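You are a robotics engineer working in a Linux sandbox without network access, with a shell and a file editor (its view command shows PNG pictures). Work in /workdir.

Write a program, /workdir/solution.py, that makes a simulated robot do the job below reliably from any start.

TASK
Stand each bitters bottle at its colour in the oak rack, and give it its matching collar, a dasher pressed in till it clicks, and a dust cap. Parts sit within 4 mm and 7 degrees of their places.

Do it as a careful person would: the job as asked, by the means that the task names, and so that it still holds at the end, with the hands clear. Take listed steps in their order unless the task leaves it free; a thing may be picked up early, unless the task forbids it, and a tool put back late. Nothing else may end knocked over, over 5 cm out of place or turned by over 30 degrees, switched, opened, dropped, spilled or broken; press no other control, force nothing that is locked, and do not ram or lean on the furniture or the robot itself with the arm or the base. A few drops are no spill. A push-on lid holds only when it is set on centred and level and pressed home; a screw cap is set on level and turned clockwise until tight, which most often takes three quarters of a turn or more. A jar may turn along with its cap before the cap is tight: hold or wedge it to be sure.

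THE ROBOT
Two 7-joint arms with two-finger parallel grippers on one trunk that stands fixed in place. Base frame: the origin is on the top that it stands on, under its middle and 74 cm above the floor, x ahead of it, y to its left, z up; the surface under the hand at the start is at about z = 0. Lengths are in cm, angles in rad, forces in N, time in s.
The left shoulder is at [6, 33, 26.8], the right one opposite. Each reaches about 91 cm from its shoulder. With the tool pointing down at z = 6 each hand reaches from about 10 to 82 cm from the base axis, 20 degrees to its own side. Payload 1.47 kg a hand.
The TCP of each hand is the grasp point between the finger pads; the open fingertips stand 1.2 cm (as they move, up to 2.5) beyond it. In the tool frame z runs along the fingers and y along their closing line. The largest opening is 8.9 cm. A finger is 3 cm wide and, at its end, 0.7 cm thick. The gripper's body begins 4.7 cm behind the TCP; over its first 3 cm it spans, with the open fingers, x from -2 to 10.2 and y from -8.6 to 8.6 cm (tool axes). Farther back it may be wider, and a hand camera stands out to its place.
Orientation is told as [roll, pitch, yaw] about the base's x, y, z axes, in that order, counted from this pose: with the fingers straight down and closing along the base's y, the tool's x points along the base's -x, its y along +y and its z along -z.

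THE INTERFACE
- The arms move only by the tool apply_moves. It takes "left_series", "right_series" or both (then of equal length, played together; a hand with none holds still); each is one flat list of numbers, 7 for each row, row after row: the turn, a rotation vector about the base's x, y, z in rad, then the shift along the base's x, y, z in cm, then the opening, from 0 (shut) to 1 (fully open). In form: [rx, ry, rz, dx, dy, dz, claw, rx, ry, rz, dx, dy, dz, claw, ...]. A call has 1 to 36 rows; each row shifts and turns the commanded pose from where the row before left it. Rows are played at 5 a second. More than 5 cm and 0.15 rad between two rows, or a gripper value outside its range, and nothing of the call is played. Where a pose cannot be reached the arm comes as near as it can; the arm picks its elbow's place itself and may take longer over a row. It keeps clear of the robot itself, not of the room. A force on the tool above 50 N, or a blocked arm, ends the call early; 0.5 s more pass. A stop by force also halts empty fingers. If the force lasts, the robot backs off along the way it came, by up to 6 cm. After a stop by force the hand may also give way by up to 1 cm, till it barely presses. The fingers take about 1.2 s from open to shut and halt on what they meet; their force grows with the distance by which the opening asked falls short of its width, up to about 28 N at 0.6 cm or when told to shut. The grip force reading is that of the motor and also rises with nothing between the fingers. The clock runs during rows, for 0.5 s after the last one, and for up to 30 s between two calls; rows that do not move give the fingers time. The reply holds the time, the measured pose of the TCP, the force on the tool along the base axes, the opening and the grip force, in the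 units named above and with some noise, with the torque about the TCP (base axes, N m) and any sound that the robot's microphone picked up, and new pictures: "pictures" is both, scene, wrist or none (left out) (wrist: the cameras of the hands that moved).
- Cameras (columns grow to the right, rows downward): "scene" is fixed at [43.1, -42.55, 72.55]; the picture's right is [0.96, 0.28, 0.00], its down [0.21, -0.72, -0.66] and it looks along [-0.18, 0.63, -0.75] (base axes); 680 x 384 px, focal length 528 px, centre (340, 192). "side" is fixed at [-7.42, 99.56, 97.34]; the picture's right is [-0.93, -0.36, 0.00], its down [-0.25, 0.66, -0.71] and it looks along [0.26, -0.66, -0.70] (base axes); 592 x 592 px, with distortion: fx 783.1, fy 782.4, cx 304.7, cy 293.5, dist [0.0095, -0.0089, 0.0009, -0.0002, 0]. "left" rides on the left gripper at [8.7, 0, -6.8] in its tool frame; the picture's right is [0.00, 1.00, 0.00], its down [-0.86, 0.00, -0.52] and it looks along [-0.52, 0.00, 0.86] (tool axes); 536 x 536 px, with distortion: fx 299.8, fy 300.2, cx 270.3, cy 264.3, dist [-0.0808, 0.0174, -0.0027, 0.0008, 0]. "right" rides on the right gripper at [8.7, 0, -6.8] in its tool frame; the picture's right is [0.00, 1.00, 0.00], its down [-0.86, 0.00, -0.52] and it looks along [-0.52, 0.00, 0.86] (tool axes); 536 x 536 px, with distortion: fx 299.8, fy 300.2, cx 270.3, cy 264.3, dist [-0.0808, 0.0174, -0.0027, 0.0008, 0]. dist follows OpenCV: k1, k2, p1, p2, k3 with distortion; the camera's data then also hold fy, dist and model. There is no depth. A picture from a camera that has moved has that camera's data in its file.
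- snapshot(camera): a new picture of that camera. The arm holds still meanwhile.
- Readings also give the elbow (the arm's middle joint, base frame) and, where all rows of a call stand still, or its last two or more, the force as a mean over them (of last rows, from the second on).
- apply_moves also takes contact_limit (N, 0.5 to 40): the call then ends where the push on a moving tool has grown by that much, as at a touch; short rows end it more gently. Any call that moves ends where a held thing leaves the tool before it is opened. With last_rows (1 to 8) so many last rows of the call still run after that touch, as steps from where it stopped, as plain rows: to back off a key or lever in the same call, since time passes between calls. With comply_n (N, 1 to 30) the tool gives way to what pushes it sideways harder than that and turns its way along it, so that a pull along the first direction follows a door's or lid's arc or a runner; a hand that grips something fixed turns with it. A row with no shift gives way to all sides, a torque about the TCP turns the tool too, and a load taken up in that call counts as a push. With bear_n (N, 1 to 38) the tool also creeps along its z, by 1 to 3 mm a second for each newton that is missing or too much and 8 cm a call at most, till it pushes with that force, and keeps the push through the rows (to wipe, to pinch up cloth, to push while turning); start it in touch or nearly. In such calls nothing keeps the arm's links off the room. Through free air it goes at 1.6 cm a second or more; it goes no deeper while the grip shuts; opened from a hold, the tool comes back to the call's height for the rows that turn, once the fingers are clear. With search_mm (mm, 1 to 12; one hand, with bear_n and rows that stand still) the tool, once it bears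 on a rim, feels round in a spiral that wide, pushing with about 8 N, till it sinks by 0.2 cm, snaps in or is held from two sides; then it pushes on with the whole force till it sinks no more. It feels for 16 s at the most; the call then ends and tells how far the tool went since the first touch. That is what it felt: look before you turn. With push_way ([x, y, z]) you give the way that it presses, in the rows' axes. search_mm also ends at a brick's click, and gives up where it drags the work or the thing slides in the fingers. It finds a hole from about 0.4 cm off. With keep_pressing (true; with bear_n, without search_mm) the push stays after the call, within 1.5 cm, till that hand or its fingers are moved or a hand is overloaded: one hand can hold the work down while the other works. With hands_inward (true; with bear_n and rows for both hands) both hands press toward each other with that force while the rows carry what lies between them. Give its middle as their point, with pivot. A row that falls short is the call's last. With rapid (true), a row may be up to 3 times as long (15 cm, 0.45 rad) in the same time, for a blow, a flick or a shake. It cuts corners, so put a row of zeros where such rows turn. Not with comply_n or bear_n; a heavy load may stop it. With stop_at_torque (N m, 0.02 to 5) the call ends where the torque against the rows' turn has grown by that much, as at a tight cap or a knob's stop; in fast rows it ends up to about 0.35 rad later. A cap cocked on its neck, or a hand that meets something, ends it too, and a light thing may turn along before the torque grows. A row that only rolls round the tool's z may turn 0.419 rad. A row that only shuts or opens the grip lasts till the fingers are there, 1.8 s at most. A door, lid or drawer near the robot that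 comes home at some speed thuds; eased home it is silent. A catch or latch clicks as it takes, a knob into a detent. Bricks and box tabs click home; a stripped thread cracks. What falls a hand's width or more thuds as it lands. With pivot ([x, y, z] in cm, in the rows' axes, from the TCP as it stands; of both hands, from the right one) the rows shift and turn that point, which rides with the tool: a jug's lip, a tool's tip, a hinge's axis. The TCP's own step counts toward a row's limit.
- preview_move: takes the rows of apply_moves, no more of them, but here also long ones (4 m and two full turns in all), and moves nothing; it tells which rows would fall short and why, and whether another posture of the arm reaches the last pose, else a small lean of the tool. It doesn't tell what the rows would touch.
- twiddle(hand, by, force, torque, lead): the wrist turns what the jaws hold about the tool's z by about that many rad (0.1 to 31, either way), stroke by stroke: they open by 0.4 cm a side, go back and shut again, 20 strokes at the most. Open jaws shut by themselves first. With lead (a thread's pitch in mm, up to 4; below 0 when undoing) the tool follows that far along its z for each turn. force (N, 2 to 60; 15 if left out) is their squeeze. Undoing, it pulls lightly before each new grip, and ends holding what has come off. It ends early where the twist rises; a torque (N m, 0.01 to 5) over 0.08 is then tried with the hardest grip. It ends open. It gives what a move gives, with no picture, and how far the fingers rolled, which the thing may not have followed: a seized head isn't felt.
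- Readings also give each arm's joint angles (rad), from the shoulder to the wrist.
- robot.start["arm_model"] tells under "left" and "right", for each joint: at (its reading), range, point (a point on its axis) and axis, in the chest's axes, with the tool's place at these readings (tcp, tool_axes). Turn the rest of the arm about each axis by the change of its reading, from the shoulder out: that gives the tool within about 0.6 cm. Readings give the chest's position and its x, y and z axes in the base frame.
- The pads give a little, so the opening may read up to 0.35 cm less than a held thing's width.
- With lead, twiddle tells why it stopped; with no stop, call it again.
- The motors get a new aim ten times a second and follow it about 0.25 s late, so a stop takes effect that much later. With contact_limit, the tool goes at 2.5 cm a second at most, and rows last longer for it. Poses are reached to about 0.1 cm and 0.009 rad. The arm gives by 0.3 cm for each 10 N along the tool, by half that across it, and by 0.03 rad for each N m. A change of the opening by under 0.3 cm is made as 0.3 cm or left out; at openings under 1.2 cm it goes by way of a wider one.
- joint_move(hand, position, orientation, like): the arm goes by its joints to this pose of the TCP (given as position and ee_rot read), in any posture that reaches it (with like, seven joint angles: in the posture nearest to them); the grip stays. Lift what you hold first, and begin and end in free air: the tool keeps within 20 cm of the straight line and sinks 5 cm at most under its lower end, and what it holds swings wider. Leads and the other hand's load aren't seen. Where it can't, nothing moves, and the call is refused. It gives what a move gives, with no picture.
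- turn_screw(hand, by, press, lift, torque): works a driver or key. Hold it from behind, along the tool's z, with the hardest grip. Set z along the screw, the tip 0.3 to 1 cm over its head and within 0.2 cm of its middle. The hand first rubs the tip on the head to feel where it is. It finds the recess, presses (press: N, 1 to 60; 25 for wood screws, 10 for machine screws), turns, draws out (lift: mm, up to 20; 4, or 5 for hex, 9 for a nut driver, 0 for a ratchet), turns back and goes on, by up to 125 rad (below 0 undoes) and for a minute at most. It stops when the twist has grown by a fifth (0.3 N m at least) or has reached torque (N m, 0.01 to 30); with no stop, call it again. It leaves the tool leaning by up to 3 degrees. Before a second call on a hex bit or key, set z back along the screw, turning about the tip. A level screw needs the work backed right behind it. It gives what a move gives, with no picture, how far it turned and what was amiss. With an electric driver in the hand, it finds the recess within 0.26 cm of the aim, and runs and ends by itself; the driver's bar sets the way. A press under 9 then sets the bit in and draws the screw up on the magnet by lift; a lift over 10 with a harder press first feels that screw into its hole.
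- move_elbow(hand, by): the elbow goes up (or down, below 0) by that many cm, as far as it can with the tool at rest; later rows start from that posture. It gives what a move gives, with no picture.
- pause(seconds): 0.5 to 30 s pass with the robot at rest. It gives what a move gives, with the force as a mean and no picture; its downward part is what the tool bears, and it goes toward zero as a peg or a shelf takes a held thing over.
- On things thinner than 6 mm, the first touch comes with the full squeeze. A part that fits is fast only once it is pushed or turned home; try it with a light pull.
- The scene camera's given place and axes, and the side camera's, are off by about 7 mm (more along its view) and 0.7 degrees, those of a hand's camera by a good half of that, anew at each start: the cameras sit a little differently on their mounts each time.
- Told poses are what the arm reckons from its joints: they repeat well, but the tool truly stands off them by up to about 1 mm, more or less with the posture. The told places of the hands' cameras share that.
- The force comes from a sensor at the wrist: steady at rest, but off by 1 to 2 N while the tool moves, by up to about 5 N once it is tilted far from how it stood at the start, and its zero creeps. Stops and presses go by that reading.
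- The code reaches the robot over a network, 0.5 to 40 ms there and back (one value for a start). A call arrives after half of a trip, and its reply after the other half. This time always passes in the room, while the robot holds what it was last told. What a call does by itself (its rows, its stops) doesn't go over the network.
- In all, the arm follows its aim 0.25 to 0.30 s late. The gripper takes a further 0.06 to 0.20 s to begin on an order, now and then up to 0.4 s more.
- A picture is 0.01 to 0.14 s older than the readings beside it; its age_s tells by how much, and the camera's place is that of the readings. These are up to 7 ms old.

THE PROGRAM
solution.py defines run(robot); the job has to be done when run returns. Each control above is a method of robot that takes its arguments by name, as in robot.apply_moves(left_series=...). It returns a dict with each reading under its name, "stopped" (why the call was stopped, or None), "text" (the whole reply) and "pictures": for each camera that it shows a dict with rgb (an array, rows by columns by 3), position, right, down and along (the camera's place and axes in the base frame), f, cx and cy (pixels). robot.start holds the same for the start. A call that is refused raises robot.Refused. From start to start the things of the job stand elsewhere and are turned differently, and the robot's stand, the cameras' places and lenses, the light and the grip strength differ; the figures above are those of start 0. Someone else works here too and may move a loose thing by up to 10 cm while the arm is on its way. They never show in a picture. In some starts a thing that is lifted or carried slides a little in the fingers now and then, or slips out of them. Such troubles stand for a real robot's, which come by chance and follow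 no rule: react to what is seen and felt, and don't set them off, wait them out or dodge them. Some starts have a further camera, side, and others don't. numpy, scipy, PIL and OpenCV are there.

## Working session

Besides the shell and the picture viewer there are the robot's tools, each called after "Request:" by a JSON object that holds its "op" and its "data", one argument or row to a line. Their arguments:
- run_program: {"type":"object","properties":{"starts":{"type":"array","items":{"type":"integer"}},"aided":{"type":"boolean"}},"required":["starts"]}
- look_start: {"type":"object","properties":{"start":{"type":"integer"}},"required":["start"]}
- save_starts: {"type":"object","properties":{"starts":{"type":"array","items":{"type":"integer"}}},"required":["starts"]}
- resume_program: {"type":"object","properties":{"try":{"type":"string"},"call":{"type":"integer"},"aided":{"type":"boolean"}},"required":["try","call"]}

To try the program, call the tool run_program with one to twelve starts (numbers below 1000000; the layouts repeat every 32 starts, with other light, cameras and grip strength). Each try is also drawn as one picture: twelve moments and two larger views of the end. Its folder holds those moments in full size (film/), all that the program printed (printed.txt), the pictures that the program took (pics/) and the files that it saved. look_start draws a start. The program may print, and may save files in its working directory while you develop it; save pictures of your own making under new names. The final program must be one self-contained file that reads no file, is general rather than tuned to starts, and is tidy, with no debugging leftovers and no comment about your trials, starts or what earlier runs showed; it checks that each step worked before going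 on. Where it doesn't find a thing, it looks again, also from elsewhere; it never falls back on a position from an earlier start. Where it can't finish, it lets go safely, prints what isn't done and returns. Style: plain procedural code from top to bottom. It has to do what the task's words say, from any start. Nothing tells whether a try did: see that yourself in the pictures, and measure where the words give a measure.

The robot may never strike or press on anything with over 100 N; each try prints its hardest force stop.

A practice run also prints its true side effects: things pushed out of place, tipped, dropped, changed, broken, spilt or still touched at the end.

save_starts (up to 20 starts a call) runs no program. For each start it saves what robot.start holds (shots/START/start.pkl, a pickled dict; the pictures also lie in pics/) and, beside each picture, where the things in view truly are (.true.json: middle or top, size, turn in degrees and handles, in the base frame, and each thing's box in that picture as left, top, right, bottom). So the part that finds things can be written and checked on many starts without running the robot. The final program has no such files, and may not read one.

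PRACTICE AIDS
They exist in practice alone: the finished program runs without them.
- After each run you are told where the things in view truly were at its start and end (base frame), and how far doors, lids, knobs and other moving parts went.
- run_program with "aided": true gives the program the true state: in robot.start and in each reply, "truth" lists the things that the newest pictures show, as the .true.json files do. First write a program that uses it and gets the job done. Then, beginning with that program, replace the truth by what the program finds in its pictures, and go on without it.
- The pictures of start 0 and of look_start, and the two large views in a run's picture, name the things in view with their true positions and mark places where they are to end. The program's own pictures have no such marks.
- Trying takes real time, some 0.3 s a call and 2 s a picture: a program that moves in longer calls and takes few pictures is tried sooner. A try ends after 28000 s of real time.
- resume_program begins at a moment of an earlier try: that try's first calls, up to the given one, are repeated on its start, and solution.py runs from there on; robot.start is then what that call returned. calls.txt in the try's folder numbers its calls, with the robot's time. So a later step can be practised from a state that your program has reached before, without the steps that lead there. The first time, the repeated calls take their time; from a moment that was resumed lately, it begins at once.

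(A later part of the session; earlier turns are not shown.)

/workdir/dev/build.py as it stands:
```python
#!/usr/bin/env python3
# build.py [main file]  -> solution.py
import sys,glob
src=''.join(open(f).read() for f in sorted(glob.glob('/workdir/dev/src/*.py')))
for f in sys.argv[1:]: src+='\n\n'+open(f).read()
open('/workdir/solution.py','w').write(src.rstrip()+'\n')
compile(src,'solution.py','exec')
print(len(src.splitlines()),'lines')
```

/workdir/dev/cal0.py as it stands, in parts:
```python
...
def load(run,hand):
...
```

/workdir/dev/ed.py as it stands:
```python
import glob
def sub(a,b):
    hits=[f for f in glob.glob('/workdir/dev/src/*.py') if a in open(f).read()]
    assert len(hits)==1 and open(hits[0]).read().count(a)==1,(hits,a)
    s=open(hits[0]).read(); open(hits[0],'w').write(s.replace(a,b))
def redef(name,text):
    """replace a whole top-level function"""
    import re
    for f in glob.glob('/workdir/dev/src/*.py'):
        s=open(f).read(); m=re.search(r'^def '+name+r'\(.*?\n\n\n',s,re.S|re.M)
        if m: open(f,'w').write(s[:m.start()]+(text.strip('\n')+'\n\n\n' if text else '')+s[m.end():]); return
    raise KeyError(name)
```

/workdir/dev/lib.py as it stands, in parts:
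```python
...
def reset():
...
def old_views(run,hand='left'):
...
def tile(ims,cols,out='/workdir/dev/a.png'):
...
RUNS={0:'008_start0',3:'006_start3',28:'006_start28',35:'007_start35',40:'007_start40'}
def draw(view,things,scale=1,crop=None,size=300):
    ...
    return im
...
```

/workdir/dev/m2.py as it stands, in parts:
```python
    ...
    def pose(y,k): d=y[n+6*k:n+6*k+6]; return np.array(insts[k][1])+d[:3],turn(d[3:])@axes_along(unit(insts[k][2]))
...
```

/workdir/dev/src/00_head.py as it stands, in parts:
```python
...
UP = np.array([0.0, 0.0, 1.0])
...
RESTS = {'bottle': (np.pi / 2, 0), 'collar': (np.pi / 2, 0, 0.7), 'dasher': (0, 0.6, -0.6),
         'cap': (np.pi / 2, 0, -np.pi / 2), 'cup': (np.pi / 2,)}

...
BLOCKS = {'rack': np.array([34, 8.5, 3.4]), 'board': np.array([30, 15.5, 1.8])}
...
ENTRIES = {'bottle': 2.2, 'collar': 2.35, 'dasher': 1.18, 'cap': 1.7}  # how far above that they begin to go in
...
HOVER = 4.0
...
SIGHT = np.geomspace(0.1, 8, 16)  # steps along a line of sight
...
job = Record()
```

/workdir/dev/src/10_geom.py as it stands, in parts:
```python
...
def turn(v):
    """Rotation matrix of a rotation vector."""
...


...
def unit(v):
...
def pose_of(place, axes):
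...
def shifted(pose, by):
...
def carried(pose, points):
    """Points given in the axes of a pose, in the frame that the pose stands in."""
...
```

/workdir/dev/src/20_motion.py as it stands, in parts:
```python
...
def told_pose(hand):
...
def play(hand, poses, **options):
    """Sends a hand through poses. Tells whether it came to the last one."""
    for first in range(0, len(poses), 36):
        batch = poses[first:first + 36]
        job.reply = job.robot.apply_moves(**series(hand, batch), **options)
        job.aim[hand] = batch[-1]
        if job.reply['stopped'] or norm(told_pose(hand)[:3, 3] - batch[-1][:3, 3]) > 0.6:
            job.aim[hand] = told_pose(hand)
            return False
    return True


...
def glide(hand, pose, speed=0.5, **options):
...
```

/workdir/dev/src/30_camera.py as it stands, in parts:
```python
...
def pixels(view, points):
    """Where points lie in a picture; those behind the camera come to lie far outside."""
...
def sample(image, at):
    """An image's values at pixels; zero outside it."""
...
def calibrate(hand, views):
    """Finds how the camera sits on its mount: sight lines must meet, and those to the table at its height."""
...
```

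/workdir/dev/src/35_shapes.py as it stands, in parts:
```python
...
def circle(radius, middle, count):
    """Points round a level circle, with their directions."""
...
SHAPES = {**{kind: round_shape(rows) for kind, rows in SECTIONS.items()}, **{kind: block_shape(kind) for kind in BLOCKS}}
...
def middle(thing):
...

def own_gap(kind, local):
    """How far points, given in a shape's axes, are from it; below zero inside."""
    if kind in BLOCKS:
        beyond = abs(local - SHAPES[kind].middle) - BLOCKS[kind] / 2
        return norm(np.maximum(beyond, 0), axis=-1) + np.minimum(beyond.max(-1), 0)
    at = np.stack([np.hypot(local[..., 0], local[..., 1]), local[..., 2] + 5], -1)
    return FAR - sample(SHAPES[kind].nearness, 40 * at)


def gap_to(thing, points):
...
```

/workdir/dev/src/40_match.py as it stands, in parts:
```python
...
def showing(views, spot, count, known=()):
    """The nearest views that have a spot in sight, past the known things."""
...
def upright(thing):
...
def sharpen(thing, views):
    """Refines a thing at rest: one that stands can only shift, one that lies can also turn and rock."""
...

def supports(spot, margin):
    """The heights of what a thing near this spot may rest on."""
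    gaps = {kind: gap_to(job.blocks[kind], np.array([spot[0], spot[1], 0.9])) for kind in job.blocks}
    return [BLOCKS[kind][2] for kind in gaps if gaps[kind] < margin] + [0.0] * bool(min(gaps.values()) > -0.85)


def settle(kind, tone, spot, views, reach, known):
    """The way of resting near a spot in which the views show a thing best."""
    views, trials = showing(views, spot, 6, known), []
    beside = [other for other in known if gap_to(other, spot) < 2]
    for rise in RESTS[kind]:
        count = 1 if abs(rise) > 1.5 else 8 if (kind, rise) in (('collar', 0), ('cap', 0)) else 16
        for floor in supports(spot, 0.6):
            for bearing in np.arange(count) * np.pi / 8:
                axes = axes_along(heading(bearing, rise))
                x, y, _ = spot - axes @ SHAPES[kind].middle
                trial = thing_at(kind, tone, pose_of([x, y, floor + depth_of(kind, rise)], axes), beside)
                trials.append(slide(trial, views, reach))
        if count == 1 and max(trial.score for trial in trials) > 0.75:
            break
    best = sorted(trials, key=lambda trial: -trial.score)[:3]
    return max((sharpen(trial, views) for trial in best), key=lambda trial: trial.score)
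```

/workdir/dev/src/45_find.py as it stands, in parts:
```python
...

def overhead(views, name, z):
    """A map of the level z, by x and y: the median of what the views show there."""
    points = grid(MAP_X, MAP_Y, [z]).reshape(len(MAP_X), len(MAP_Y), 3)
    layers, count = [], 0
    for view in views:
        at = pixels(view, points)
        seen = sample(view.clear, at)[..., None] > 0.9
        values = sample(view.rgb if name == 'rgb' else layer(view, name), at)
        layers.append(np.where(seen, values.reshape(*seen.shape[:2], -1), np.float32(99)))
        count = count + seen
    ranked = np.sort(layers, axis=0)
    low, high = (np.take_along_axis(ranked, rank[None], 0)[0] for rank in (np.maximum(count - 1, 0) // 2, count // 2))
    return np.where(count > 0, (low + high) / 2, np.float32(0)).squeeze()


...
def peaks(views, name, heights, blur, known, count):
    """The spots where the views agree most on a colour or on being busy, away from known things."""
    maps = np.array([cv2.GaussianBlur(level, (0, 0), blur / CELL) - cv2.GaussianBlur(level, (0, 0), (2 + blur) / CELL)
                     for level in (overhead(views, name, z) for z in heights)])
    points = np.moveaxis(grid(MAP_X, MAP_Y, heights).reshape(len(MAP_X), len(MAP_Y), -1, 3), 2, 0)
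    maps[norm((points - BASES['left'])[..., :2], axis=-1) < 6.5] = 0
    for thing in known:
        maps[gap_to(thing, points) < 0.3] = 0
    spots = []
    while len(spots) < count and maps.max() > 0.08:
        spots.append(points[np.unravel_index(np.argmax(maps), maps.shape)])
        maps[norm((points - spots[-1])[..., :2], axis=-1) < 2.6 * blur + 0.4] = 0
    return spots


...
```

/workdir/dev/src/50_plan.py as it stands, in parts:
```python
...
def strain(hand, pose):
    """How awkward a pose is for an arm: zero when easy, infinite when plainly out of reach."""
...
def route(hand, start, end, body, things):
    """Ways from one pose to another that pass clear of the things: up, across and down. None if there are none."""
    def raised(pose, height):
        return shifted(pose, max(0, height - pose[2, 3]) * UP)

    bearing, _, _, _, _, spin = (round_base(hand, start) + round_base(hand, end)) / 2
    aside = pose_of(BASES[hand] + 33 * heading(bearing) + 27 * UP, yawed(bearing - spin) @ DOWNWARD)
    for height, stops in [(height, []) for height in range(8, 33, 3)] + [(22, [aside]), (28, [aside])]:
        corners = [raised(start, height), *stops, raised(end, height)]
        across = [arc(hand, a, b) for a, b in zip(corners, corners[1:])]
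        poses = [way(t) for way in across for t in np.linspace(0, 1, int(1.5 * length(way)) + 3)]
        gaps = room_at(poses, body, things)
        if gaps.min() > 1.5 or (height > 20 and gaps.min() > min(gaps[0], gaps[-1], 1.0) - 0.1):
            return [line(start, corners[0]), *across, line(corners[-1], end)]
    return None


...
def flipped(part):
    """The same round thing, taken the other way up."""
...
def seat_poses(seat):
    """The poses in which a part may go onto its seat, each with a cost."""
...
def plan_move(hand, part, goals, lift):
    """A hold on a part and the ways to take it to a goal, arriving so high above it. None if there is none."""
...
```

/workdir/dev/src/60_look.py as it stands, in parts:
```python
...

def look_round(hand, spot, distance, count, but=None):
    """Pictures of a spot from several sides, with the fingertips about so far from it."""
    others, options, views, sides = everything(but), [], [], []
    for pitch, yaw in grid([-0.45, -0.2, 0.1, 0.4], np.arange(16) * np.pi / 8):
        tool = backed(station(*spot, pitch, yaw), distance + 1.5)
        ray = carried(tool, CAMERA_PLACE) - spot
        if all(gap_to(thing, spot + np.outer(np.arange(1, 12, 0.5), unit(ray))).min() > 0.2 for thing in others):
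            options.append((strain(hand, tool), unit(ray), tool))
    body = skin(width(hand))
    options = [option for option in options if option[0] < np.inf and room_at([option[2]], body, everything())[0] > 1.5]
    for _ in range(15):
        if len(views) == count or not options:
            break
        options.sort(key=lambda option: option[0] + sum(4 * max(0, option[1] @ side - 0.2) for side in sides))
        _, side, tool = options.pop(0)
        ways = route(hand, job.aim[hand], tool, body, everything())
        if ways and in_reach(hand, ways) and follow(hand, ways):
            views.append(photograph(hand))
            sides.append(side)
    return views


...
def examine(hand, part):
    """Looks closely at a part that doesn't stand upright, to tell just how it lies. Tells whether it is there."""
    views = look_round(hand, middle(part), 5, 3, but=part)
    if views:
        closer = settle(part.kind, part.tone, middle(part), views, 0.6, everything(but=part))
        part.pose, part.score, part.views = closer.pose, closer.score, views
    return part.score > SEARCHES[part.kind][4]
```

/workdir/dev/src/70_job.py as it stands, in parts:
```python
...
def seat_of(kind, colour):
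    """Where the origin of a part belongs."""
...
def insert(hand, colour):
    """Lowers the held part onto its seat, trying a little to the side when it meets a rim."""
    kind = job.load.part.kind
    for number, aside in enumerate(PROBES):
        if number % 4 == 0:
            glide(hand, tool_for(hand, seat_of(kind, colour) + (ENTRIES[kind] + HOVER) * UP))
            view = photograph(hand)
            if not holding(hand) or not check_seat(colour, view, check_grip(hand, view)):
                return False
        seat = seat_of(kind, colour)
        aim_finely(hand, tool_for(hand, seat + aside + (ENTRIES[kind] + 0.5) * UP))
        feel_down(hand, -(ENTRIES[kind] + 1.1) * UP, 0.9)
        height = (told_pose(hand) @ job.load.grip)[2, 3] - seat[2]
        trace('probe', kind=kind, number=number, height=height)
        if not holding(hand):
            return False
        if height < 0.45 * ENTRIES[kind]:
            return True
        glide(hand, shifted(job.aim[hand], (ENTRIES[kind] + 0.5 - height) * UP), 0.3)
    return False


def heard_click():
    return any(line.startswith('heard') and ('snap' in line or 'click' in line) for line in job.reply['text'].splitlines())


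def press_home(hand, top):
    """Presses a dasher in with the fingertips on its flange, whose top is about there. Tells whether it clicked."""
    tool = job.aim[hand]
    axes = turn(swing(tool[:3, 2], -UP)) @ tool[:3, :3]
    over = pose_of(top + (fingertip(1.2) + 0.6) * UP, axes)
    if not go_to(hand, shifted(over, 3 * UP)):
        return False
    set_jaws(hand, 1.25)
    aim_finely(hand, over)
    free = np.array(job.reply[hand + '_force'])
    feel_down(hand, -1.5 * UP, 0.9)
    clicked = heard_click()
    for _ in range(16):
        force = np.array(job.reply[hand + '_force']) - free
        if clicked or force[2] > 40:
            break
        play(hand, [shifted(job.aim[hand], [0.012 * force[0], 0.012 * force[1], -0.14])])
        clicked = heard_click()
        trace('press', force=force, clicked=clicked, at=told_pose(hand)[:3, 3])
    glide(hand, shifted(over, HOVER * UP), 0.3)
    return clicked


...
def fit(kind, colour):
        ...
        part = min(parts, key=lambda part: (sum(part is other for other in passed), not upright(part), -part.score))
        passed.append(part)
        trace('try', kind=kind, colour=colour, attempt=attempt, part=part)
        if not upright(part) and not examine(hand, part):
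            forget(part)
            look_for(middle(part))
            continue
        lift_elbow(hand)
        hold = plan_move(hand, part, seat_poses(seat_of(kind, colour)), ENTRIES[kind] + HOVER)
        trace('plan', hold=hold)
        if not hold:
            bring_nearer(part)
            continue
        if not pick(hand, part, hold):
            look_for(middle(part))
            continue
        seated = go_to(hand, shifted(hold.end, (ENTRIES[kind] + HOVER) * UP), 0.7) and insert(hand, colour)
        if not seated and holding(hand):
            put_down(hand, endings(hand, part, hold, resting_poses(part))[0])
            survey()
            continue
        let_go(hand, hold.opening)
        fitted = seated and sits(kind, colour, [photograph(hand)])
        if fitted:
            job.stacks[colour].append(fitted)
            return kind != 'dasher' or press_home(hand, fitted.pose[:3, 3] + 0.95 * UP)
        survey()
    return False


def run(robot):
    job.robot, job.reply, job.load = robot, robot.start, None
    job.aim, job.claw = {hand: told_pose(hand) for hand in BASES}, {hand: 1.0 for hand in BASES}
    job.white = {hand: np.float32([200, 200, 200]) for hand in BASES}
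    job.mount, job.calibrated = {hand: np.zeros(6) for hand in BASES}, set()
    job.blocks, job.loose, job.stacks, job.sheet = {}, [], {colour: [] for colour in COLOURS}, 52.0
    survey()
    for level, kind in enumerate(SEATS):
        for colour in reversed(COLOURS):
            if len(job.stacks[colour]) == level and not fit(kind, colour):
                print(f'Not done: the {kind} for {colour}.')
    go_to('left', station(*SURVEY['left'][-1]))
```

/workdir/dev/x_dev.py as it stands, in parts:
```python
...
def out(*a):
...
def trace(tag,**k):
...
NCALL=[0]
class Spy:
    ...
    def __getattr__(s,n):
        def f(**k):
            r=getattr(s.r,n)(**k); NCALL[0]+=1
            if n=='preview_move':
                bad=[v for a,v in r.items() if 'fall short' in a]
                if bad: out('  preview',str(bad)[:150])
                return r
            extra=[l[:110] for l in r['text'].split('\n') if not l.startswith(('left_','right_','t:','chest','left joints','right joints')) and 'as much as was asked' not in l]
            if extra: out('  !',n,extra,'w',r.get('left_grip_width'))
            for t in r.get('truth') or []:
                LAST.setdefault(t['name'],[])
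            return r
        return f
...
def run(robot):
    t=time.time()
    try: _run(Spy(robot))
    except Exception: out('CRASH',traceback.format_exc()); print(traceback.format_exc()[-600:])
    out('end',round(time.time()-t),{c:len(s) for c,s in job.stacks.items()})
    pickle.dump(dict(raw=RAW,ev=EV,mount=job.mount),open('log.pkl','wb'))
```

```bash
cd /workdir; grep -v '^\[[0-9|]*\] \(try\|pick\)' runs/010_start1/trace.txt | cut -c1-170 | awk 'NR<16 || (NR>26 && NR<38) || (NR>52 && NR<70)'; echo ...; tail -32 runs/010_start1/trace.txt | cut -c1-170
```

```text
[39|22]   ! move_elbow ['left hand out of reach, approached as far as the arm can: row 1'] w 8.88
[40|22] survey views0-10 42s wanted {('cup', 'copper'): 1} odd: 
[40|24] plan hold=cost0.00 z[0.0,0.0,-1.0] x[-0.87,-0.5,-0.0] grip[0.0,0.0,11.41][-0.0,0.0,-1.0] w2.04/3.4 endz[0.0,0.0,-1.0] x[-0.71,-0.71,-0.0]
[89|37] grip held=bottle/purple@[45.25,4.73,12.64]as0.62 d=[-0.02,-0.0,0.09] r=[-0.0,0.0,-0.0]
[89|37] seat target=rack/oak@[44.46,17.94,1.68]as0.79 d=[0.04,-0.05,-0.0] r=[-0.0,0.0,0.0]
[96|41] probe kind=bottle number=0 height=0.01
[100|44] sits target=bottle/purple@[45.15,4.7,6.4]as0.54 d=[-0.05,-0.03,-0.0] r=[0.0,-0.0,0.0]
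[100|46] plan hold=cost0.30 z[-0.07,0.25,-0.97] x[0.25,-0.93,-0.26] grip[2.41,-0.0,11.09][-0.26,0.0,-0.97] w2.04/3.4 endz[-0.22,0.13,-0.97] x[0.84,-0.48,-0.26]
[122|56] grip held=bottle/green@[45.29,11.36,12.65]as0.69 d=[-0.03,0.02,0.05] r=[-0.0,1.0,0.0]
[122|56] seat target=rack/oak@[44.42,17.98,1.68]as0.71 d=[-0.04,0.05,-0.0] r=[-0.0,-0.0,0.0]
[130|60] probe kind=bottle number=0 height=-0.03
[134|63] sits target=bottle/green@[45.25,11.31,6.4]as0.57 d=[0.03,-0.07,-0.0] r=[0.0,0.0,0.0]
[134|65] plan hold=cost0.00 z[-0.0,0.0,-1.0] x[-0.87,-0.5,0.0] grip[0.0,-0.0,11.41][-0.0,-0.0,-1.0] w2.04/3.4 endz[0.0,0.0,-1.0] x[-0.5,-0.87,-0.0]
[160|77] grip held=bottle/yellow@[45.29,18.04,12.56]as0.79 d=[-0.06,-0.01,0.08] r=[0.0,0.0,0.0]
[160|77] seat target=rack/oak@[44.48,17.94,1.68]as0.68 d=[0.06,-0.05,-0.0] r=[-0.0,0.0,0.0]
[240|123] sits target=bottle/red@[45.51,31.14,6.4]as0.50 d=[0.0,-0.0,-0.0] r=[0.0,-0.0,0.0]
[240|125] plan hold=cost0.50 z[-0.0,0.0,-1.0] x[0.26,-0.97,-0.0] grip[0.0,-0.0,2.73][0.0,-0.0,-1.0] w2.9/4.3 endz[0.0,-0.0,-1.0] x[-0.5,-0.87,-0.0]
[263|137] grip held=collar/purple@[45.25,4.73,16.19]as0.59 d=[-0.03,-0.0,0.03] r=[0.0,-1.0,0.0]
[263|137] seat target=bottle/purple@[45.13,4.71,6.4]as0.53 d=[-0.04,0.0,-0.0] r=[-0.0,-0.0,0.0]
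[270|139] probe kind=collar number=0 height=-0.05
[274|142] sits target=collar/purple@[45.15,4.65,9.85]as0.67 d=[0.03,-0.06,-0.05] r=[0.0,-0.0,0.0]
[274|144] plan hold=cost0.50 z[-0.0,0.0,-1.0] x[-0.26,0.97,0.0] grip[0.0,0.0,2.73][-0.0,0.0,-1.0] w2.9/4.3 endz[0.0,-0.0,-1.0] x[0.26,0.97,0.0]
[302|157] grip held=collar/green@[45.16,11.34,16.13]as0.56 d=[-0.04,-0.0,0.02] r=[0.0,0.0,0.0]
[302|157] seat target=bottle/green@[45.17,11.35,6.4]as0.51 d=[-0.07,0.03,-0.0] r=[0.0,0.0,0.0]
[309|160] probe kind=collar number=0 height=-0.05
[313|163] sits target=collar/green@[45.16,11.35,9.89]as0.63 d=[-0.02,0.01,-0.01] r=[-0.0,-0.0,0.0]
[421|225] plan hold=cost1.06 z[-0.0,0.0,-1.0] x[-0.5,0.87,0.0] grip[-0.0,0.0,2.75][0.0,-0.0,-1.0] w2.6/4.0 endz[0.0,0.0,-1.0] x[0.26,0.97,-0.0]
[449|237] grip held=dasher/cork@[45.07,4.7,17.37]as0.44 d=[0.06,0.0,-0.01] r=[-0.0,2.0,0.0]
[449|237] seat target=bottle/purple@[45.1,4.74,6.4]as0.56 d=[-0.03,0.04,-0.0] r=[0.0,0.0,0.0]
[455|241] probe kind=dasher number=0 height=0.13
[459|244] sits target=dasher/cork@[45.07,4.7,12.33]as0.54 d=[-0.02,-0.04,-0.01] r=[-0.0,0.0,0.0]
[466|249] press force=[-0.2,0.0,0.6] clicked=False at=[45.14,4.71,15.26]
[467|250] press force=[-0.3,0.1,2.3] clicked=False at=[45.15,4.72,15.25]
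[467|251] press force=[-0.6,-0.1,5.7] clicked=False at=[45.15,4.69,15.25]
[468|252] press force=[-0.2,0.5,7.2] clicked=False at=[45.2,4.68,15.24]
[469|253] press force=[-1.2,0.4,9.1] clicked=False at=[45.21,4.65,15.24]
[470|254] press force=[-0.9,0.9,12.1] clicked=False at=[45.24,4.64,15.24]
[470|255] press force=[-1.4,1.4,14.2] clicked=False at=[45.28,4.62,15.23]
[470|256]   ! apply_moves ['heard: snap'] w 1.28
[471|256] press force=[-2.1,1.7,17.4] clicked=True at=[45.24,4.67,15.11]
[473|258]   ! move_elbow ['left hand out of reach, approached as far as the arm can: row 1'] w 1.24
[474|260] plan hold=cost0.82 z[-0.0,-0.0,-1.0] x[-0.71,0.71,-0.0] grip[0.0,0.0,2.75][0.0,-0.0,-1.0] w2.6/4.0 endz[-0.0,0.0,-1.0] x[0.26,0.97,-0.0]
[498|272] grip held=dasher/cork@[45.09,11.26,17.46]as0.52 d=[-0.0,0.0,0.05] r=[0.0,-0.0,0.0]
...
[702|419] seat target=dasher/cork@[45.2,4.72,12.33]as0.64 d=[0.1,-0.02,-0.0] r=[-0.0,0.0,0.0]
[708|423] probe kind=cap number=0 height=0.06
[712|426] sits target=cap/black@[45.17,4.78,13.7]as0.70 d=[-0.03,0.06,0.05] r=[0.0,0.0,0.0]
[712|426] try kind=cap colour=green attempt=0 part=cap/black@[16.67,43.42,1.1]as0.80
[712|428] plan hold=cost0.74 z[-0.35,-0.35,-0.87] x[0.61,0.61,-0.5] grip[0.7,-0.0,3.32][-0.5,0.0,-0.87] w1.7/3.1 endz[-0.43,0.25,-0.87] x[0.75,-0.43,-0.5]
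[729|435] pick views58-59 9s True cap/black@[16.64,43.43,1.1]as0.75 w1.68
[737|438] grip held=cap/black@[45.09,11.37,19.32]as0.44 d=[-0.03,-0.0,0.06] r=[0.0,-0.0,-0.0]
[737|438] seat target=dasher/cork@[45.28,11.27,12.33]as0.59 d=[0.1,-0.07,-0.0] r=[0.0,0.0,0.0]
[744|442] probe kind=cap number=0 height=0.04
[748|445] sits target=cap/black@[45.26,11.32,13.66]as0.64 d=[-0.02,0.05,0.01] r=[-0.0,0.0,0.0]
[748|445] try kind=cap colour=yellow attempt=0 part=cap/black@[18.9,22.63,1.1]as0.79
[748|447] plan hold=cost0.73 z[-0.25,0.07,-0.97] x[0.93,-0.25,-0.26] grip[0.76,-0.0,3.16][-0.26,0.0,-0.97] w1.7/3.1 endz[-0.25,0.07,-0.97] x[0.93,-0.25,-0.26]
[764|456] pick views61-62 8s True cap/black@[18.93,22.63,1.1]as0.80 w1.68
[770|459] grip held=cap/black@[45.46,17.97,19.3]as0.73 d=[-0.02,-0.0,0.02] r=[-0.0,-1.0,0.0]
[770|459] seat target=dasher/cork@[45.49,17.96,12.33]as0.50 d=[0.0,0.02,-0.0] r=[-0.0,-0.0,0.0]
[777|463] probe kind=cap number=0 height=0.08
[781|466] sits target=cap/black@[45.44,18.02,13.67]as0.75 d=[-0.06,0.05,0.02] r=[0.0,-0.0,0.0]
[781|466] try kind=cap colour=orange attempt=0 part=cap/black@[24.67,35.22,2.9]as0.79
[781|468] plan hold=cost0.30 z[-0.26,-0.0,-0.97] x[0.97,0.0,-0.26] grip[0.36,-0.0,3.16][-0.26,0.0,-0.97] w1.7/3.1 endz[-0.25,0.07,-0.97] x[0.93,-0.25,-0.26]
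[795|475] pick views64-65 7s True cap/black@[24.66,35.22,2.9]as0.79 w1.64
[801|478] grip held=cap/black@[45.41,24.55,19.39]as0.72 d=[-0.02,-0.0,0.01] r=[-0.0,-1.0,0.0]
[801|478] seat target=dasher/cork@[45.56,24.52,12.33]as0.54 d=[0.08,-0.02,-0.0] r=[0.0,-0.0,0.0]
[808|482] probe kind=cap number=0 height=0.05
[812|485] sits target=cap/black@[45.54,24.59,13.65]as0.75 d=[-0.02,0.07,-0.0] r=[0.0,0.0,0.0]
[812|485] try kind=cap colour=red attempt=0 part=cap/black@[14.62,19.83,1.1]as0.78
[812|487] plan hold=cost0.63 z[-0.13,0.22,-0.97] x[0.48,-0.84,-0.26] grip[0.36,-0.0,3.16][-0.26,0.0,-0.97] w1.7/3.1 endz[-0.26,-0.0,-0.97] x[0.97,0.0,-0.26]
[827|496] pick views67-68 7s True cap/black@[14.61,19.83,1.1]as0.80 w1.64
[834|499] grip held=cap/black@[45.5,31.1,19.31]as0.70 d=[-0.01,-0.0,0.04] r=[-0.0,-1.0,0.0]
[834|499] seat target=dasher/cork@[45.59,31.17,12.33]as0.43 d=[0.09,0.01,-0.0] r=[0.0,-0.0,0.0]
[841|503] probe kind=cap number=0 height=0.09
[845|506] sits target=cap/black@[45.56,31.19,13.62]as0.73 d=[-0.03,0.03,-0.03] r=[0.0,0.0,0.0]
[849|507] end 670 {'red': 4, 'orange': 4, 'yellow': 4, 'green': 4, 'purple': 4}
```

View /workdir/runs/010_start1/film.png

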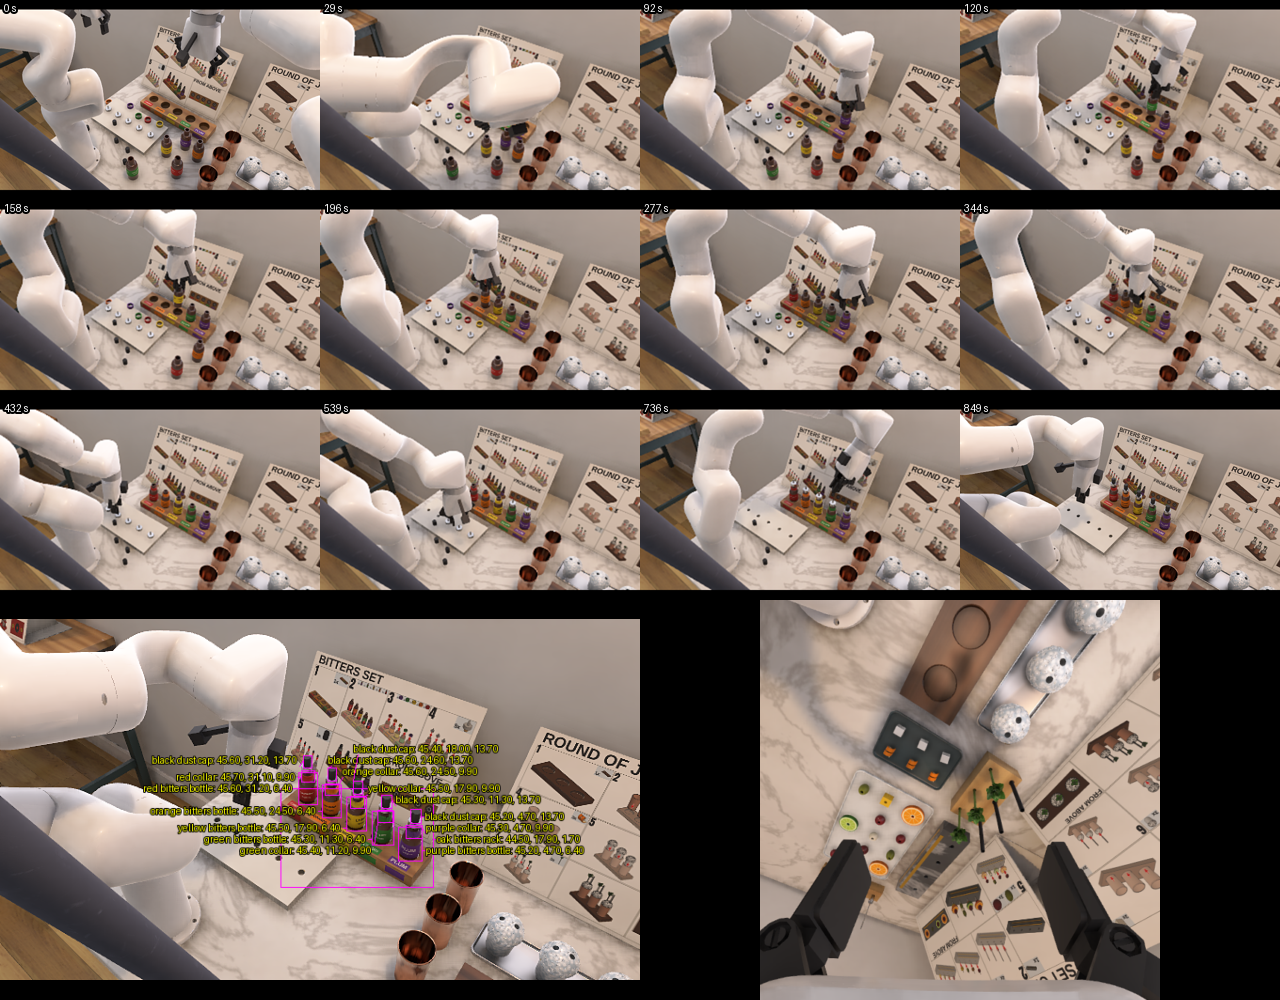

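```bash
cd /workdir; cat > dev/t5.py <<'EOF'
exec(open('/workdir/dev/lib.py').read())
ims=[]
def crop(v,c):
    im=draw(v,[],crop=(np.array(c),2.2),size=260); return (255*(im/255.)**0.6).clip(0,255).astype(np.uint8)
reset(); V=old_views(RUNS[40]); calibrate('left',V)
for c in ([21.2,41.9,.85],[19.8,30.1,1.1],[22.3,38.5,2.9]):
    ims+=([crop(v,c) for v in showing(V,np.array(c),6)]+[np.zeros((260,260,3),np.uint8)]*6)[:6]
reset(); V=old_views(RUNS[28])[:9]; calibrate('left',V); c=[18.2,41.6,.85]
ims+=[crop(v,c) for v in showing(V,np.array(c),6)]
tile(ims,6)
EOF
python3 dev/t5.py
```

```text
(no output)
```

View /workdir/dev/a.png

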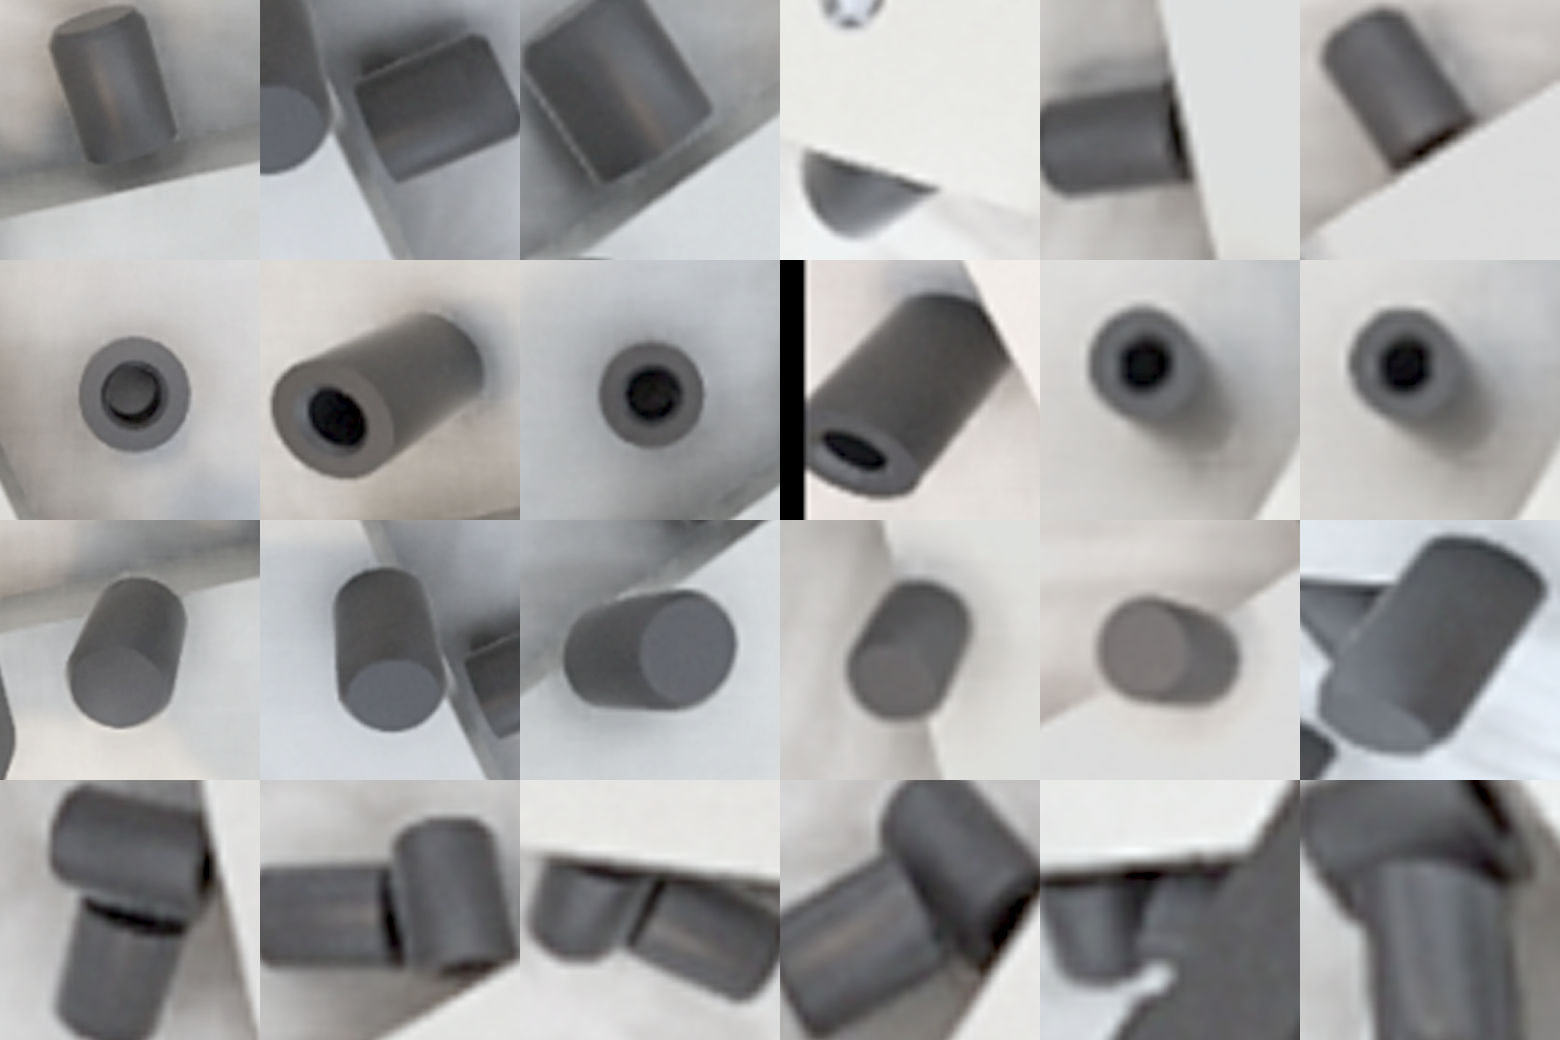

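```bash
cd /workdir; python3 - <<'EOF'
exec(open('/workdir/dev/ed.py').read())
redef('flipped','')
sub('''def own_gap(''','''def flipped(thing):
    """The same round thing, taken the other way up."""
    over = pose_of(2 * SHAPES[thing.kind].middle, turn([np.pi, 0, 0]))
    return Record(**{**vars(thing), 'pose': thing.pose @ over})


def own_gap(''')
sub('''def supports(''','''def right_way(cap, views):
    """How surely a cap's open end is where its pose has it: above zero if so. The bore looks darker than its rim."""
    votes = 0
    for sign, end in ((1, cap.pose), (-1, flipped(cap).pose)):
        bore, rim = (carried(end, circle(radius, 0, 10)[:, :3]) for radius in (0.15, 0.62))
        for view in views:
            ray = view.camera[:3, 3] - end[:3, 3]
            facing = -unit(ray) @ end[:3, 2]
            sight = bore[:, None] + unit(ray) * SIGHT[:, None]
            if facing > 0.25 and sample(view.clear, pixels(view, rim)).min() > 0.9 and all(
                    gap_to(other, sight).min() > 0 for other in cap.beside):
                dark, light = (np.median(sample(view.rgb, pixels(view, points))) for points in (bore, rim))
                votes += sign * np.clip((0.75 - dark / light) * 5, -1, 1) * min(1, facing * 30 / norm(ray))
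    return votes


def supports(''')
sub('''    return max((sharpen(trial, views) for trial in best), key=lambda trial: trial.score)
''','''    best = max((sharpen(trial, views) for trial in best), key=lambda trial: trial.score)
    return flipped(best) if kind == 'cap' and right_way(best, views) < 0 else best
''')
sub("'cap': (np.pi / 2, 0, -np.pi / 2), 'cup'","'cap': (np.pi / 2, 0), 'cup'")
sub('''        seen = sample(view.clear, at)[..., None] > 0.9
''','''        seen = sample(view.clear, at)[..., None] > 0.9
        for block in hiding:
            eye, top = view.camera[:3, 3], BLOCKS[block.kind][2] - 0.05
            if z < top:
                seen &= gap_to(block, points + (eye - points) * (top - z) / (eye[2] - z))[..., None] > 0
''')
sub("def overhead(views, name, z):","def overhead(views, name, z, hiding=()):")
sub("overhead(views, name, z) for z in heights","overhead(views, name, z, job.blocks.values()) for z in heights")
sub('''    for height, stops in [(height, []) for height in range(8, 33, 3)] + [(22, [aside]), (28, [aside])]:''',
'''    lowest = 5.2 - min((body[:, :3] @ pose[2, :3]).min() for pose in (start, end))
    for height, stops in [(height, []) for height in np.arange(lowest, 34, 2.5)] + [(22, [aside]), (28, [aside])]:''')
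sub('''        job.aim[hand] = batch[-1]
''','''        job.aim[hand] = batch[-1]
        job.clicked |= any(line.startswith('heard') and ('snap' in line or 'click' in line)
                           for line in job.reply['text'].splitlines())
''')
redef('heard_click','')
sub('''    clicked = heard_click()
    for _ in range(16):
        force = np.array(job.reply[hand + '_force']) - free
        if clicked or force[2] > 40:
            break
        play(hand, [shifted(job.aim[hand], [0.012 * force[0], 0.012 * force[1], -0.14])])
        clicked = heard_click()
        trace('press', force=force, clicked=clicked, at=told_pose(hand)[:3, 3])
    glide(hand, shifted(over, HOVER * UP), 0.3)
    return clicked
''','''    for _ in range(16):
        force = np.array(job.reply[hand + '_force']) - free
        if job.clicked or force[2] > 40:
            break
        play(hand, [shifted(job.aim[hand], [0.02 * force[0], 0.02 * force[1], -0.22])])
    trace('press', force=force, clicked=job.clicked, at=told_pose(hand)[:3, 3] - top)
    glide(hand, shifted(over, HOVER * UP), 0.3)
    return job.clicked
''')
sub('''    kind = job.load.part.kind
''','''    kind, job.clicked = job.load.part.kind, False
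''')
sub("return kind != 'dasher' or press_home","return kind != 'dasher' or job.clicked or press_home")
sub("job.robot, job.reply, job.load = robot, robot.start, None","job.robot, job.reply, job.load, job.clicked = robot, robot.start, None, False")
sub("def look_round(hand, spot, distance, count, but=None):","def look_round(hand, spot, distance, count, but=None, along=np.zeros(3)):")
sub("options.append((strain(hand, tool), unit(ray), tool))","options.append((strain(hand, tool) - 2 * abs(unit(ray) @ along), unit(ray), tool))")
sub("look_round(hand, middle(part), 5, 3, but=part)","look_round(hand, middle(part), 5, 3, part, part.pose[:3, 2] * (part.kind == 'cap'))")
sub('''        hold = plan_move(hand, part, seat_poses(seat_of(kind, colour)), ENTRIES[kind] + HOVER)
''','''        known = kind != 'cap' or upright(part) or right_way(part, part.views) > 0.3
        if kind == 'cap' and not upright(part): trace('way', votes=float(right_way(part, part.views)))
        hold = known and plan_move(hand, part, seat_poses(seat_of(kind, colour)), ENTRIES[kind] + HOVER)
''')
s=open('/workdir/dev/x_dev.py').read()
s=s.replace("if extra: out(","if extra and n!='move_elbow': out(")
s=s.replace("""            for t in r.get('truth') or []:
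                LAST.setdefault(t['name'],[])
""","""            if 'left_elbow' in r: STATE.append((NCALL[0],r['t'],*r['left_position'],*r['left_force'],r['left_grip_width'],*r['left_elbow'],*r['left_joint angles']))
""").replace("LAST={}","STATE=[]").replace("mount=job.mount)","mount=job.mount,state=np.array(STATE))")
open('/workdir/dev/x_dev.py','w').write(s)
EOF
python3 dev/t3.py 28 40 | grep -v cup; python3 dev/build.py dev/x_dev.py
```

```text
28
{'red': np.int64(0), 'orange': np.int64(1), 'yellow': np.int64(2), 'green': np.int64(3), 'purple': np.int64(4)} 3.5972158908843994
14.010455131530762
18.861642122268677
   collar orange [35.46 49.6   1.46] tilt 51 sc 0.67 err [ 0.06 -0.   -0.04] T49
   cap    black  [18.53 42.52  0.83] tilt 90 sc 0.66 err [0.03 0.02 0.03] T90
   cap    black  [17.82 40.73  0.83] tilt 92 sc 0.65 err [0.12 0.13 0.03] T90
   dasher cork   [26.95 12.95  1.29] tilt 90 sc 0.49
40
{'red': np.int64(0), 'orange': np.int64(1), 'yellow': np.int64(2), 'green': np.int64(3), 'purple': np.int64(4)} 3.938173770904541
15.257341623306274
15.25736117362976
   collar orange [40.29 54.81  1.38] tilt 90 sc 0.60 err [-0.01 -0.09 -0.12] T90
1322 lines
```

Request:
{"op": "run_program", "data": {
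  "starts": [0,2,3,8],
  "aided": true
}}

```text
start 0: the program ran to its end; ended at 920 s after 534 calls; force stops 0; side effects: none; picture: runs/011_start0/film.png
truly, at the start (base frame, cm): oak bitters rack middle [46.5, 16.1, 1.7], turned -89.0 degrees; red bitters bottle middle [29.4, -1.3, 5.2], turned 105.0 degrees; red collar middle [34.3, 17.2, 2.5], turned -92.0 degrees; black dust cap middle [22.7, 32.8, 2.9], turned -162.0 degrees; orange bitters bottle middle [38.6, -10.4, 5.2], turned -89.0 degrees; orange collar middle [32.1, 39.5, 1.5], turned 72.0 degrees; black dust cap middle [18.4, 24.6, 1.1], turned -90.0 degrees; yellow bitters bottle middle [32.0, -9.6, 5.2], turned -121.0 degrees; yellow collar middle [35.2, 10.0, 2.5], turned 24.0 degrees; black dust cap middle [13.8, 21.1, 1.1], turned -6.0 degrees; green bitters bottle middle [14.4, -8.3, 5.2], turned -79.0 degrees; green collar middle [34.5, 23.2, 2.5], turned -92.0 degrees; black dust cap middle [16.6, 11.5, 1.1], turned 30.0 degrees; purple bitters bottle middle [36.1, 3.1, 5.2], turned -69.0 degrees; purple collar middle [34.7, 29.2, 2.5], turned -92.0 degrees; black dust cap middle [15.0, 3.2, 1.1], turned 13.0 degrees
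truly, at the end (base frame, cm): oak bitters rack middle [46.5, 16.1, 1.7], turned -89.0 degrees; red bitters bottle middle [47.3, 29.3, 6.4], turned 166.0 degrees; red collar middle [47.4, 29.3, 9.9], turned -62.0 degrees; black dust cap middle [47.3, 29.3, 13.7], turned -162.0 degrees; orange bitters bottle middle [47.4, 22.7, 6.4], turned -45.0 degrees; orange collar middle [47.4, 22.6, 9.9], turned 48.0 degrees; black dust cap middle [47.5, 16.1, 13.7], turned -74.0 degrees; yellow bitters bottle middle [47.4, 16.1, 6.4], turned -91.0 degrees; yellow collar middle [47.5, 16.0, 9.9], turned 39.0 degrees; black dust cap middle [47.5, 9.5, 13.7], turned 24.0 degrees; green bitters bottle middle [47.5, 9.5, 6.4], turned -35.0 degrees; green collar middle [47.5, 9.5, 9.9], turned -107.0 degrees; black dust cap middle [47.6, 2.9, 13.7], turned 60.0 degrees; purple bitters bottle middle [47.6, 2.9, 6.4], turned -54.0 degrees; purple collar middle [47.6, 2.9, 9.9], turned -122.0 degrees; black dust cap middle [47.4, 22.7, 13.7], turned 73.0 degrees

start 2: the program ran to its end; ended at 1103 s after 642 calls; force stops 0; side effects: none; picture: runs/011_start2/film.png
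truly, at the start (base frame, cm): oak bitters rack middle [46.0, 13.5, 1.7], turned -87.0 degrees; red bitters bottle middle [27.9, -10.1, 5.2], turned -179.0 degrees; red collar middle [36.3, 18.3, 2.5], turned -89.0 degrees; black dust cap middle [21.7, 33.1, 1.1], turned 109.0 degrees; orange bitters bottle middle [37.9, -8.4, 5.2], turned -76.0 degrees; orange collar middle [36.1, 36.3, 2.5], turned -89.0 degrees; black dust cap middle [17.2, 25.7, 1.1], turned -42.0 degrees; yellow bitters bottle middle [16.6, 0.6, 5.2], turned -101.0 degrees; yellow collar middle [36.4, 12.3, 2.5], turned -89.0 degrees; black dust cap middle [26.0, 25.3, 2.9], turned -120.0 degrees; green bitters bottle middle [21.3, -8.1, 5.2], turned -25.0 degrees; green collar middle [36.3, 24.3, 2.5], turned -89.0 degrees; black dust cap middle [17.7, 14.8, 0.8], turned 83.0 degrees; purple bitters bottle middle [35.0, 3.9, 5.2], turned -79.0 degrees; purple collar middle [36.2, 30.3, 2.5], turned -89.0 degrees; black dust cap middle [14.7, 7.0, 1.1], turned -26.0 degrees
truly, at the end (base frame, cm): oak bitters rack middle [46.1, 13.5, 1.7], turned -87.0 degrees; red bitters bottle middle [46.3, 26.7, 6.4], turned -119.0 degrees; red collar middle [46.3, 26.7, 9.9], turned 8.0 degrees; black dust cap middle [47.1, 13.5, 13.7], turned 79.0 degrees; orange bitters bottle middle [46.6, 20.1, 6.4], turned -31.0 degrees; orange collar middle [46.6, 20.2, 9.9], turned -110.0 degrees; black dust cap middle [46.3, 26.7, 13.7], turned -120.0 degrees; yellow bitters bottle middle [47.0, 13.5, 6.4], turned -52.0 degrees; yellow collar middle [47.1, 13.5, 9.9], turned -74.0 degrees; black dust cap middle [47.9, 0.3, 13.7], turned -135.0 degrees; green bitters bottle middle [47.4, 7.0, 6.4], turned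 21.0 degrees; green collar middle [47.5, 7.0, 9.9], turned -104.0 degrees; black dust cap middle [46.6, 20.1, 13.7], turned -1.0 degrees; purple bitters bottle middle [47.8, 0.4, 6.4], turned -79.0 degrees; purple collar middle [47.8, 0.3, 9.9], turned -119.0 degrees; black dust cap middle [47.4, 7.0, 13.7], turned 19.0 degrees

start 3: the program ran to its end; ended at 1437 s after 770 calls; force stops 0; side effects: none; picture: runs/011_start3/film.png
truly, at the start (base frame, cm): oak bitters rack middle [45.6, 14.2, 1.7], turned -93.0 degrees; red bitters bottle middle [32.3, -5.1, 5.2], turned 170.0 degrees; red collar middle [35.1, 14.8, 2.5], turned -169.0 degrees; black dust cap middle [27.2, 37.4, 1.1], turned 135.0 degrees; orange bitters bottle middle [43.2, -8.2, 5.2], turned -150.0 degrees; orange collar middle [34.5, 33.5, 2.5], turned -90.0 degrees; black dust cap middle [25.6, 27.7, 2.9], turned -177.0 degrees; yellow bitters bottle middle [25.2, 0.6, 5.2], turned -89.0 degrees; yellow collar middle [38.7, 9.6, 0.7], turned -90.0 degrees; black dust cap middle [16.1, 19.8, 1.1], turned 142.0 degrees; green bitters bottle middle [15.1, -6.6, 5.2], turned -164.0 degrees; green collar middle [34.5, 21.5, 2.5], turned -90.0 degrees; black dust cap middle [14.9, 15.1, 1.1], turned -168.0 degrees; purple bitters bottle middle [35.1, 2.3, 5.2], turned -105.0 degrees; purple collar middle [36.0, 27.1, 2.5], turned -167.0 degrees; black dust cap middle [18.7, 9.6, 1.1], turned 159.0 degrees
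truly, at the end (base frame, cm): oak bitters rack middle [45.6, 14.2, 1.7], turned -93.0 degrees; red bitters bottle middle [47.2, 27.3, 6.4], turned -145.0 degrees; red collar middle [47.3, 27.3, 9.9], turned -140.0 degrees; black dust cap middle [47.2, 27.2, 13.7], turned 122.0 degrees; orange bitters bottle middle [46.9, 20.6, 6.4], turned -119.0 degrees; orange collar middle [46.9, 20.6, 9.9], turned -105.0 degrees; black dust cap middle [46.5, 14.1, 13.7], turned 168.0 degrees; yellow bitters bottle middle [46.5, 14.1, 6.4], turned -60.0 degrees; yellow collar middle [46.5, 14.0, 9.9], turned -45.0 degrees; black dust cap middle [46.1, 7.5, 13.7], turned 171.0 degrees; green bitters bottle middle [46.2, 7.6, 6.4], turned -119.0 degrees; green collar middle [46.3, 7.5, 9.9], turned -90.0 degrees; black dust cap middle [45.8, 0.9, 13.7], turned -138.0 degrees; purple bitters bottle middle [45.8, 0.9, 6.4], turned -90.0 degrees; purple collar middle [45.9, 0.9, 9.9], turned 163.0 degrees; black dust cap middle [46.9, 20.6, 13.7], turned -156.0 degrees

start 8: the program ran to its end; ended at 1601 s after 973 calls; force stops 0; side effects: none; picture: runs/011_start8/film.png
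truly, at the start (base frame, cm): oak bitters rack middle [46.0, 34.6, 1.7], turned -88.0 degrees; red bitters bottle middle [29.3, 16.2, 5.2], turned 124.0 degrees; red collar middle [35.3, 36.7, 2.5], turned -88.0 degrees; black dust cap middle [14.7, 53.1, 1.1], turned 20.0 degrees; orange bitters bottle middle [39.2, 10.4, 5.2], turned -49.0 degrees; orange collar middle [40.3, 54.9, 1.5], turned -51.0 degrees; black dust cap middle [14.5, 46.3, 1.1], turned 55.0 degrees; yellow bitters bottle middle [20.2, 21.9, 5.2], turned -46.0 degrees; yellow collar middle [35.5, 30.7, 2.5], turned -88.0 degrees; black dust cap middle [20.3, 41.8, 0.8], turned 96.0 degrees; green bitters bottle middle [14.4, 11.4, 5.2], turned -180.0 degrees; green collar middle [35.1, 42.7, 2.5], turned -88.0 degrees; black dust cap middle [22.3, 38.5, 2.9], turned 84.0 degrees; purple bitters bottle middle [36.7, 18.1, 5.2], turned -80.0 degrees; purple collar middle [33.9, 48.1, 2.5], turned -100.0 degrees; black dust cap middle [19.8, 30.1, 1.1], turned 133.0 degrees
truly, at the end (base frame, cm): oak bitters rack middle [46.0, 34.6, 1.7], turned -88.0 degrees; red bitters bottle middle [46.5, 47.9, 6.4], turned -176.0 degrees; red collar middle [46.5, 47.9, 9.9], turned -87.0 degrees; black dust cap middle [47.1, 28.0, 13.7], turned -40.0 degrees; orange bitters bottle middle [46.7, 41.3, 6.4], turned 0.0 degrees; orange collar middle [46.7, 41.3, 9.9], turned -155.0 degrees; black dust cap middle [47.0, 34.7, 13.7], turned -5.0 degrees; yellow bitters bottle middle [46.9, 34.6, 6.4], turned -31.0 degrees; yellow collar middle [47.0, 34.6, 9.9], turned -71.0 degrees; black dust cap middle [20.3, 41.8, 0.8], turned 96.0 degrees; green bitters bottle middle [47.1, 28.0, 6.4], turned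 -120.0 degrees; green collar middle [47.1, 28.0, 9.9], turned -118.0 degrees; black dust cap middle [47.4, 21.5, 13.7], turned 59.0 degrees; purple bitters bottle middle [47.3, 21.5, 6.4], turned -65.0 degrees; purple collar middle [47.3, 21.5, 9.9], turned -145.0 degrees; black dust cap middle [46.7, 41.3, 13.7], turned 45.0 degrees
Not done: the cap for red.
```

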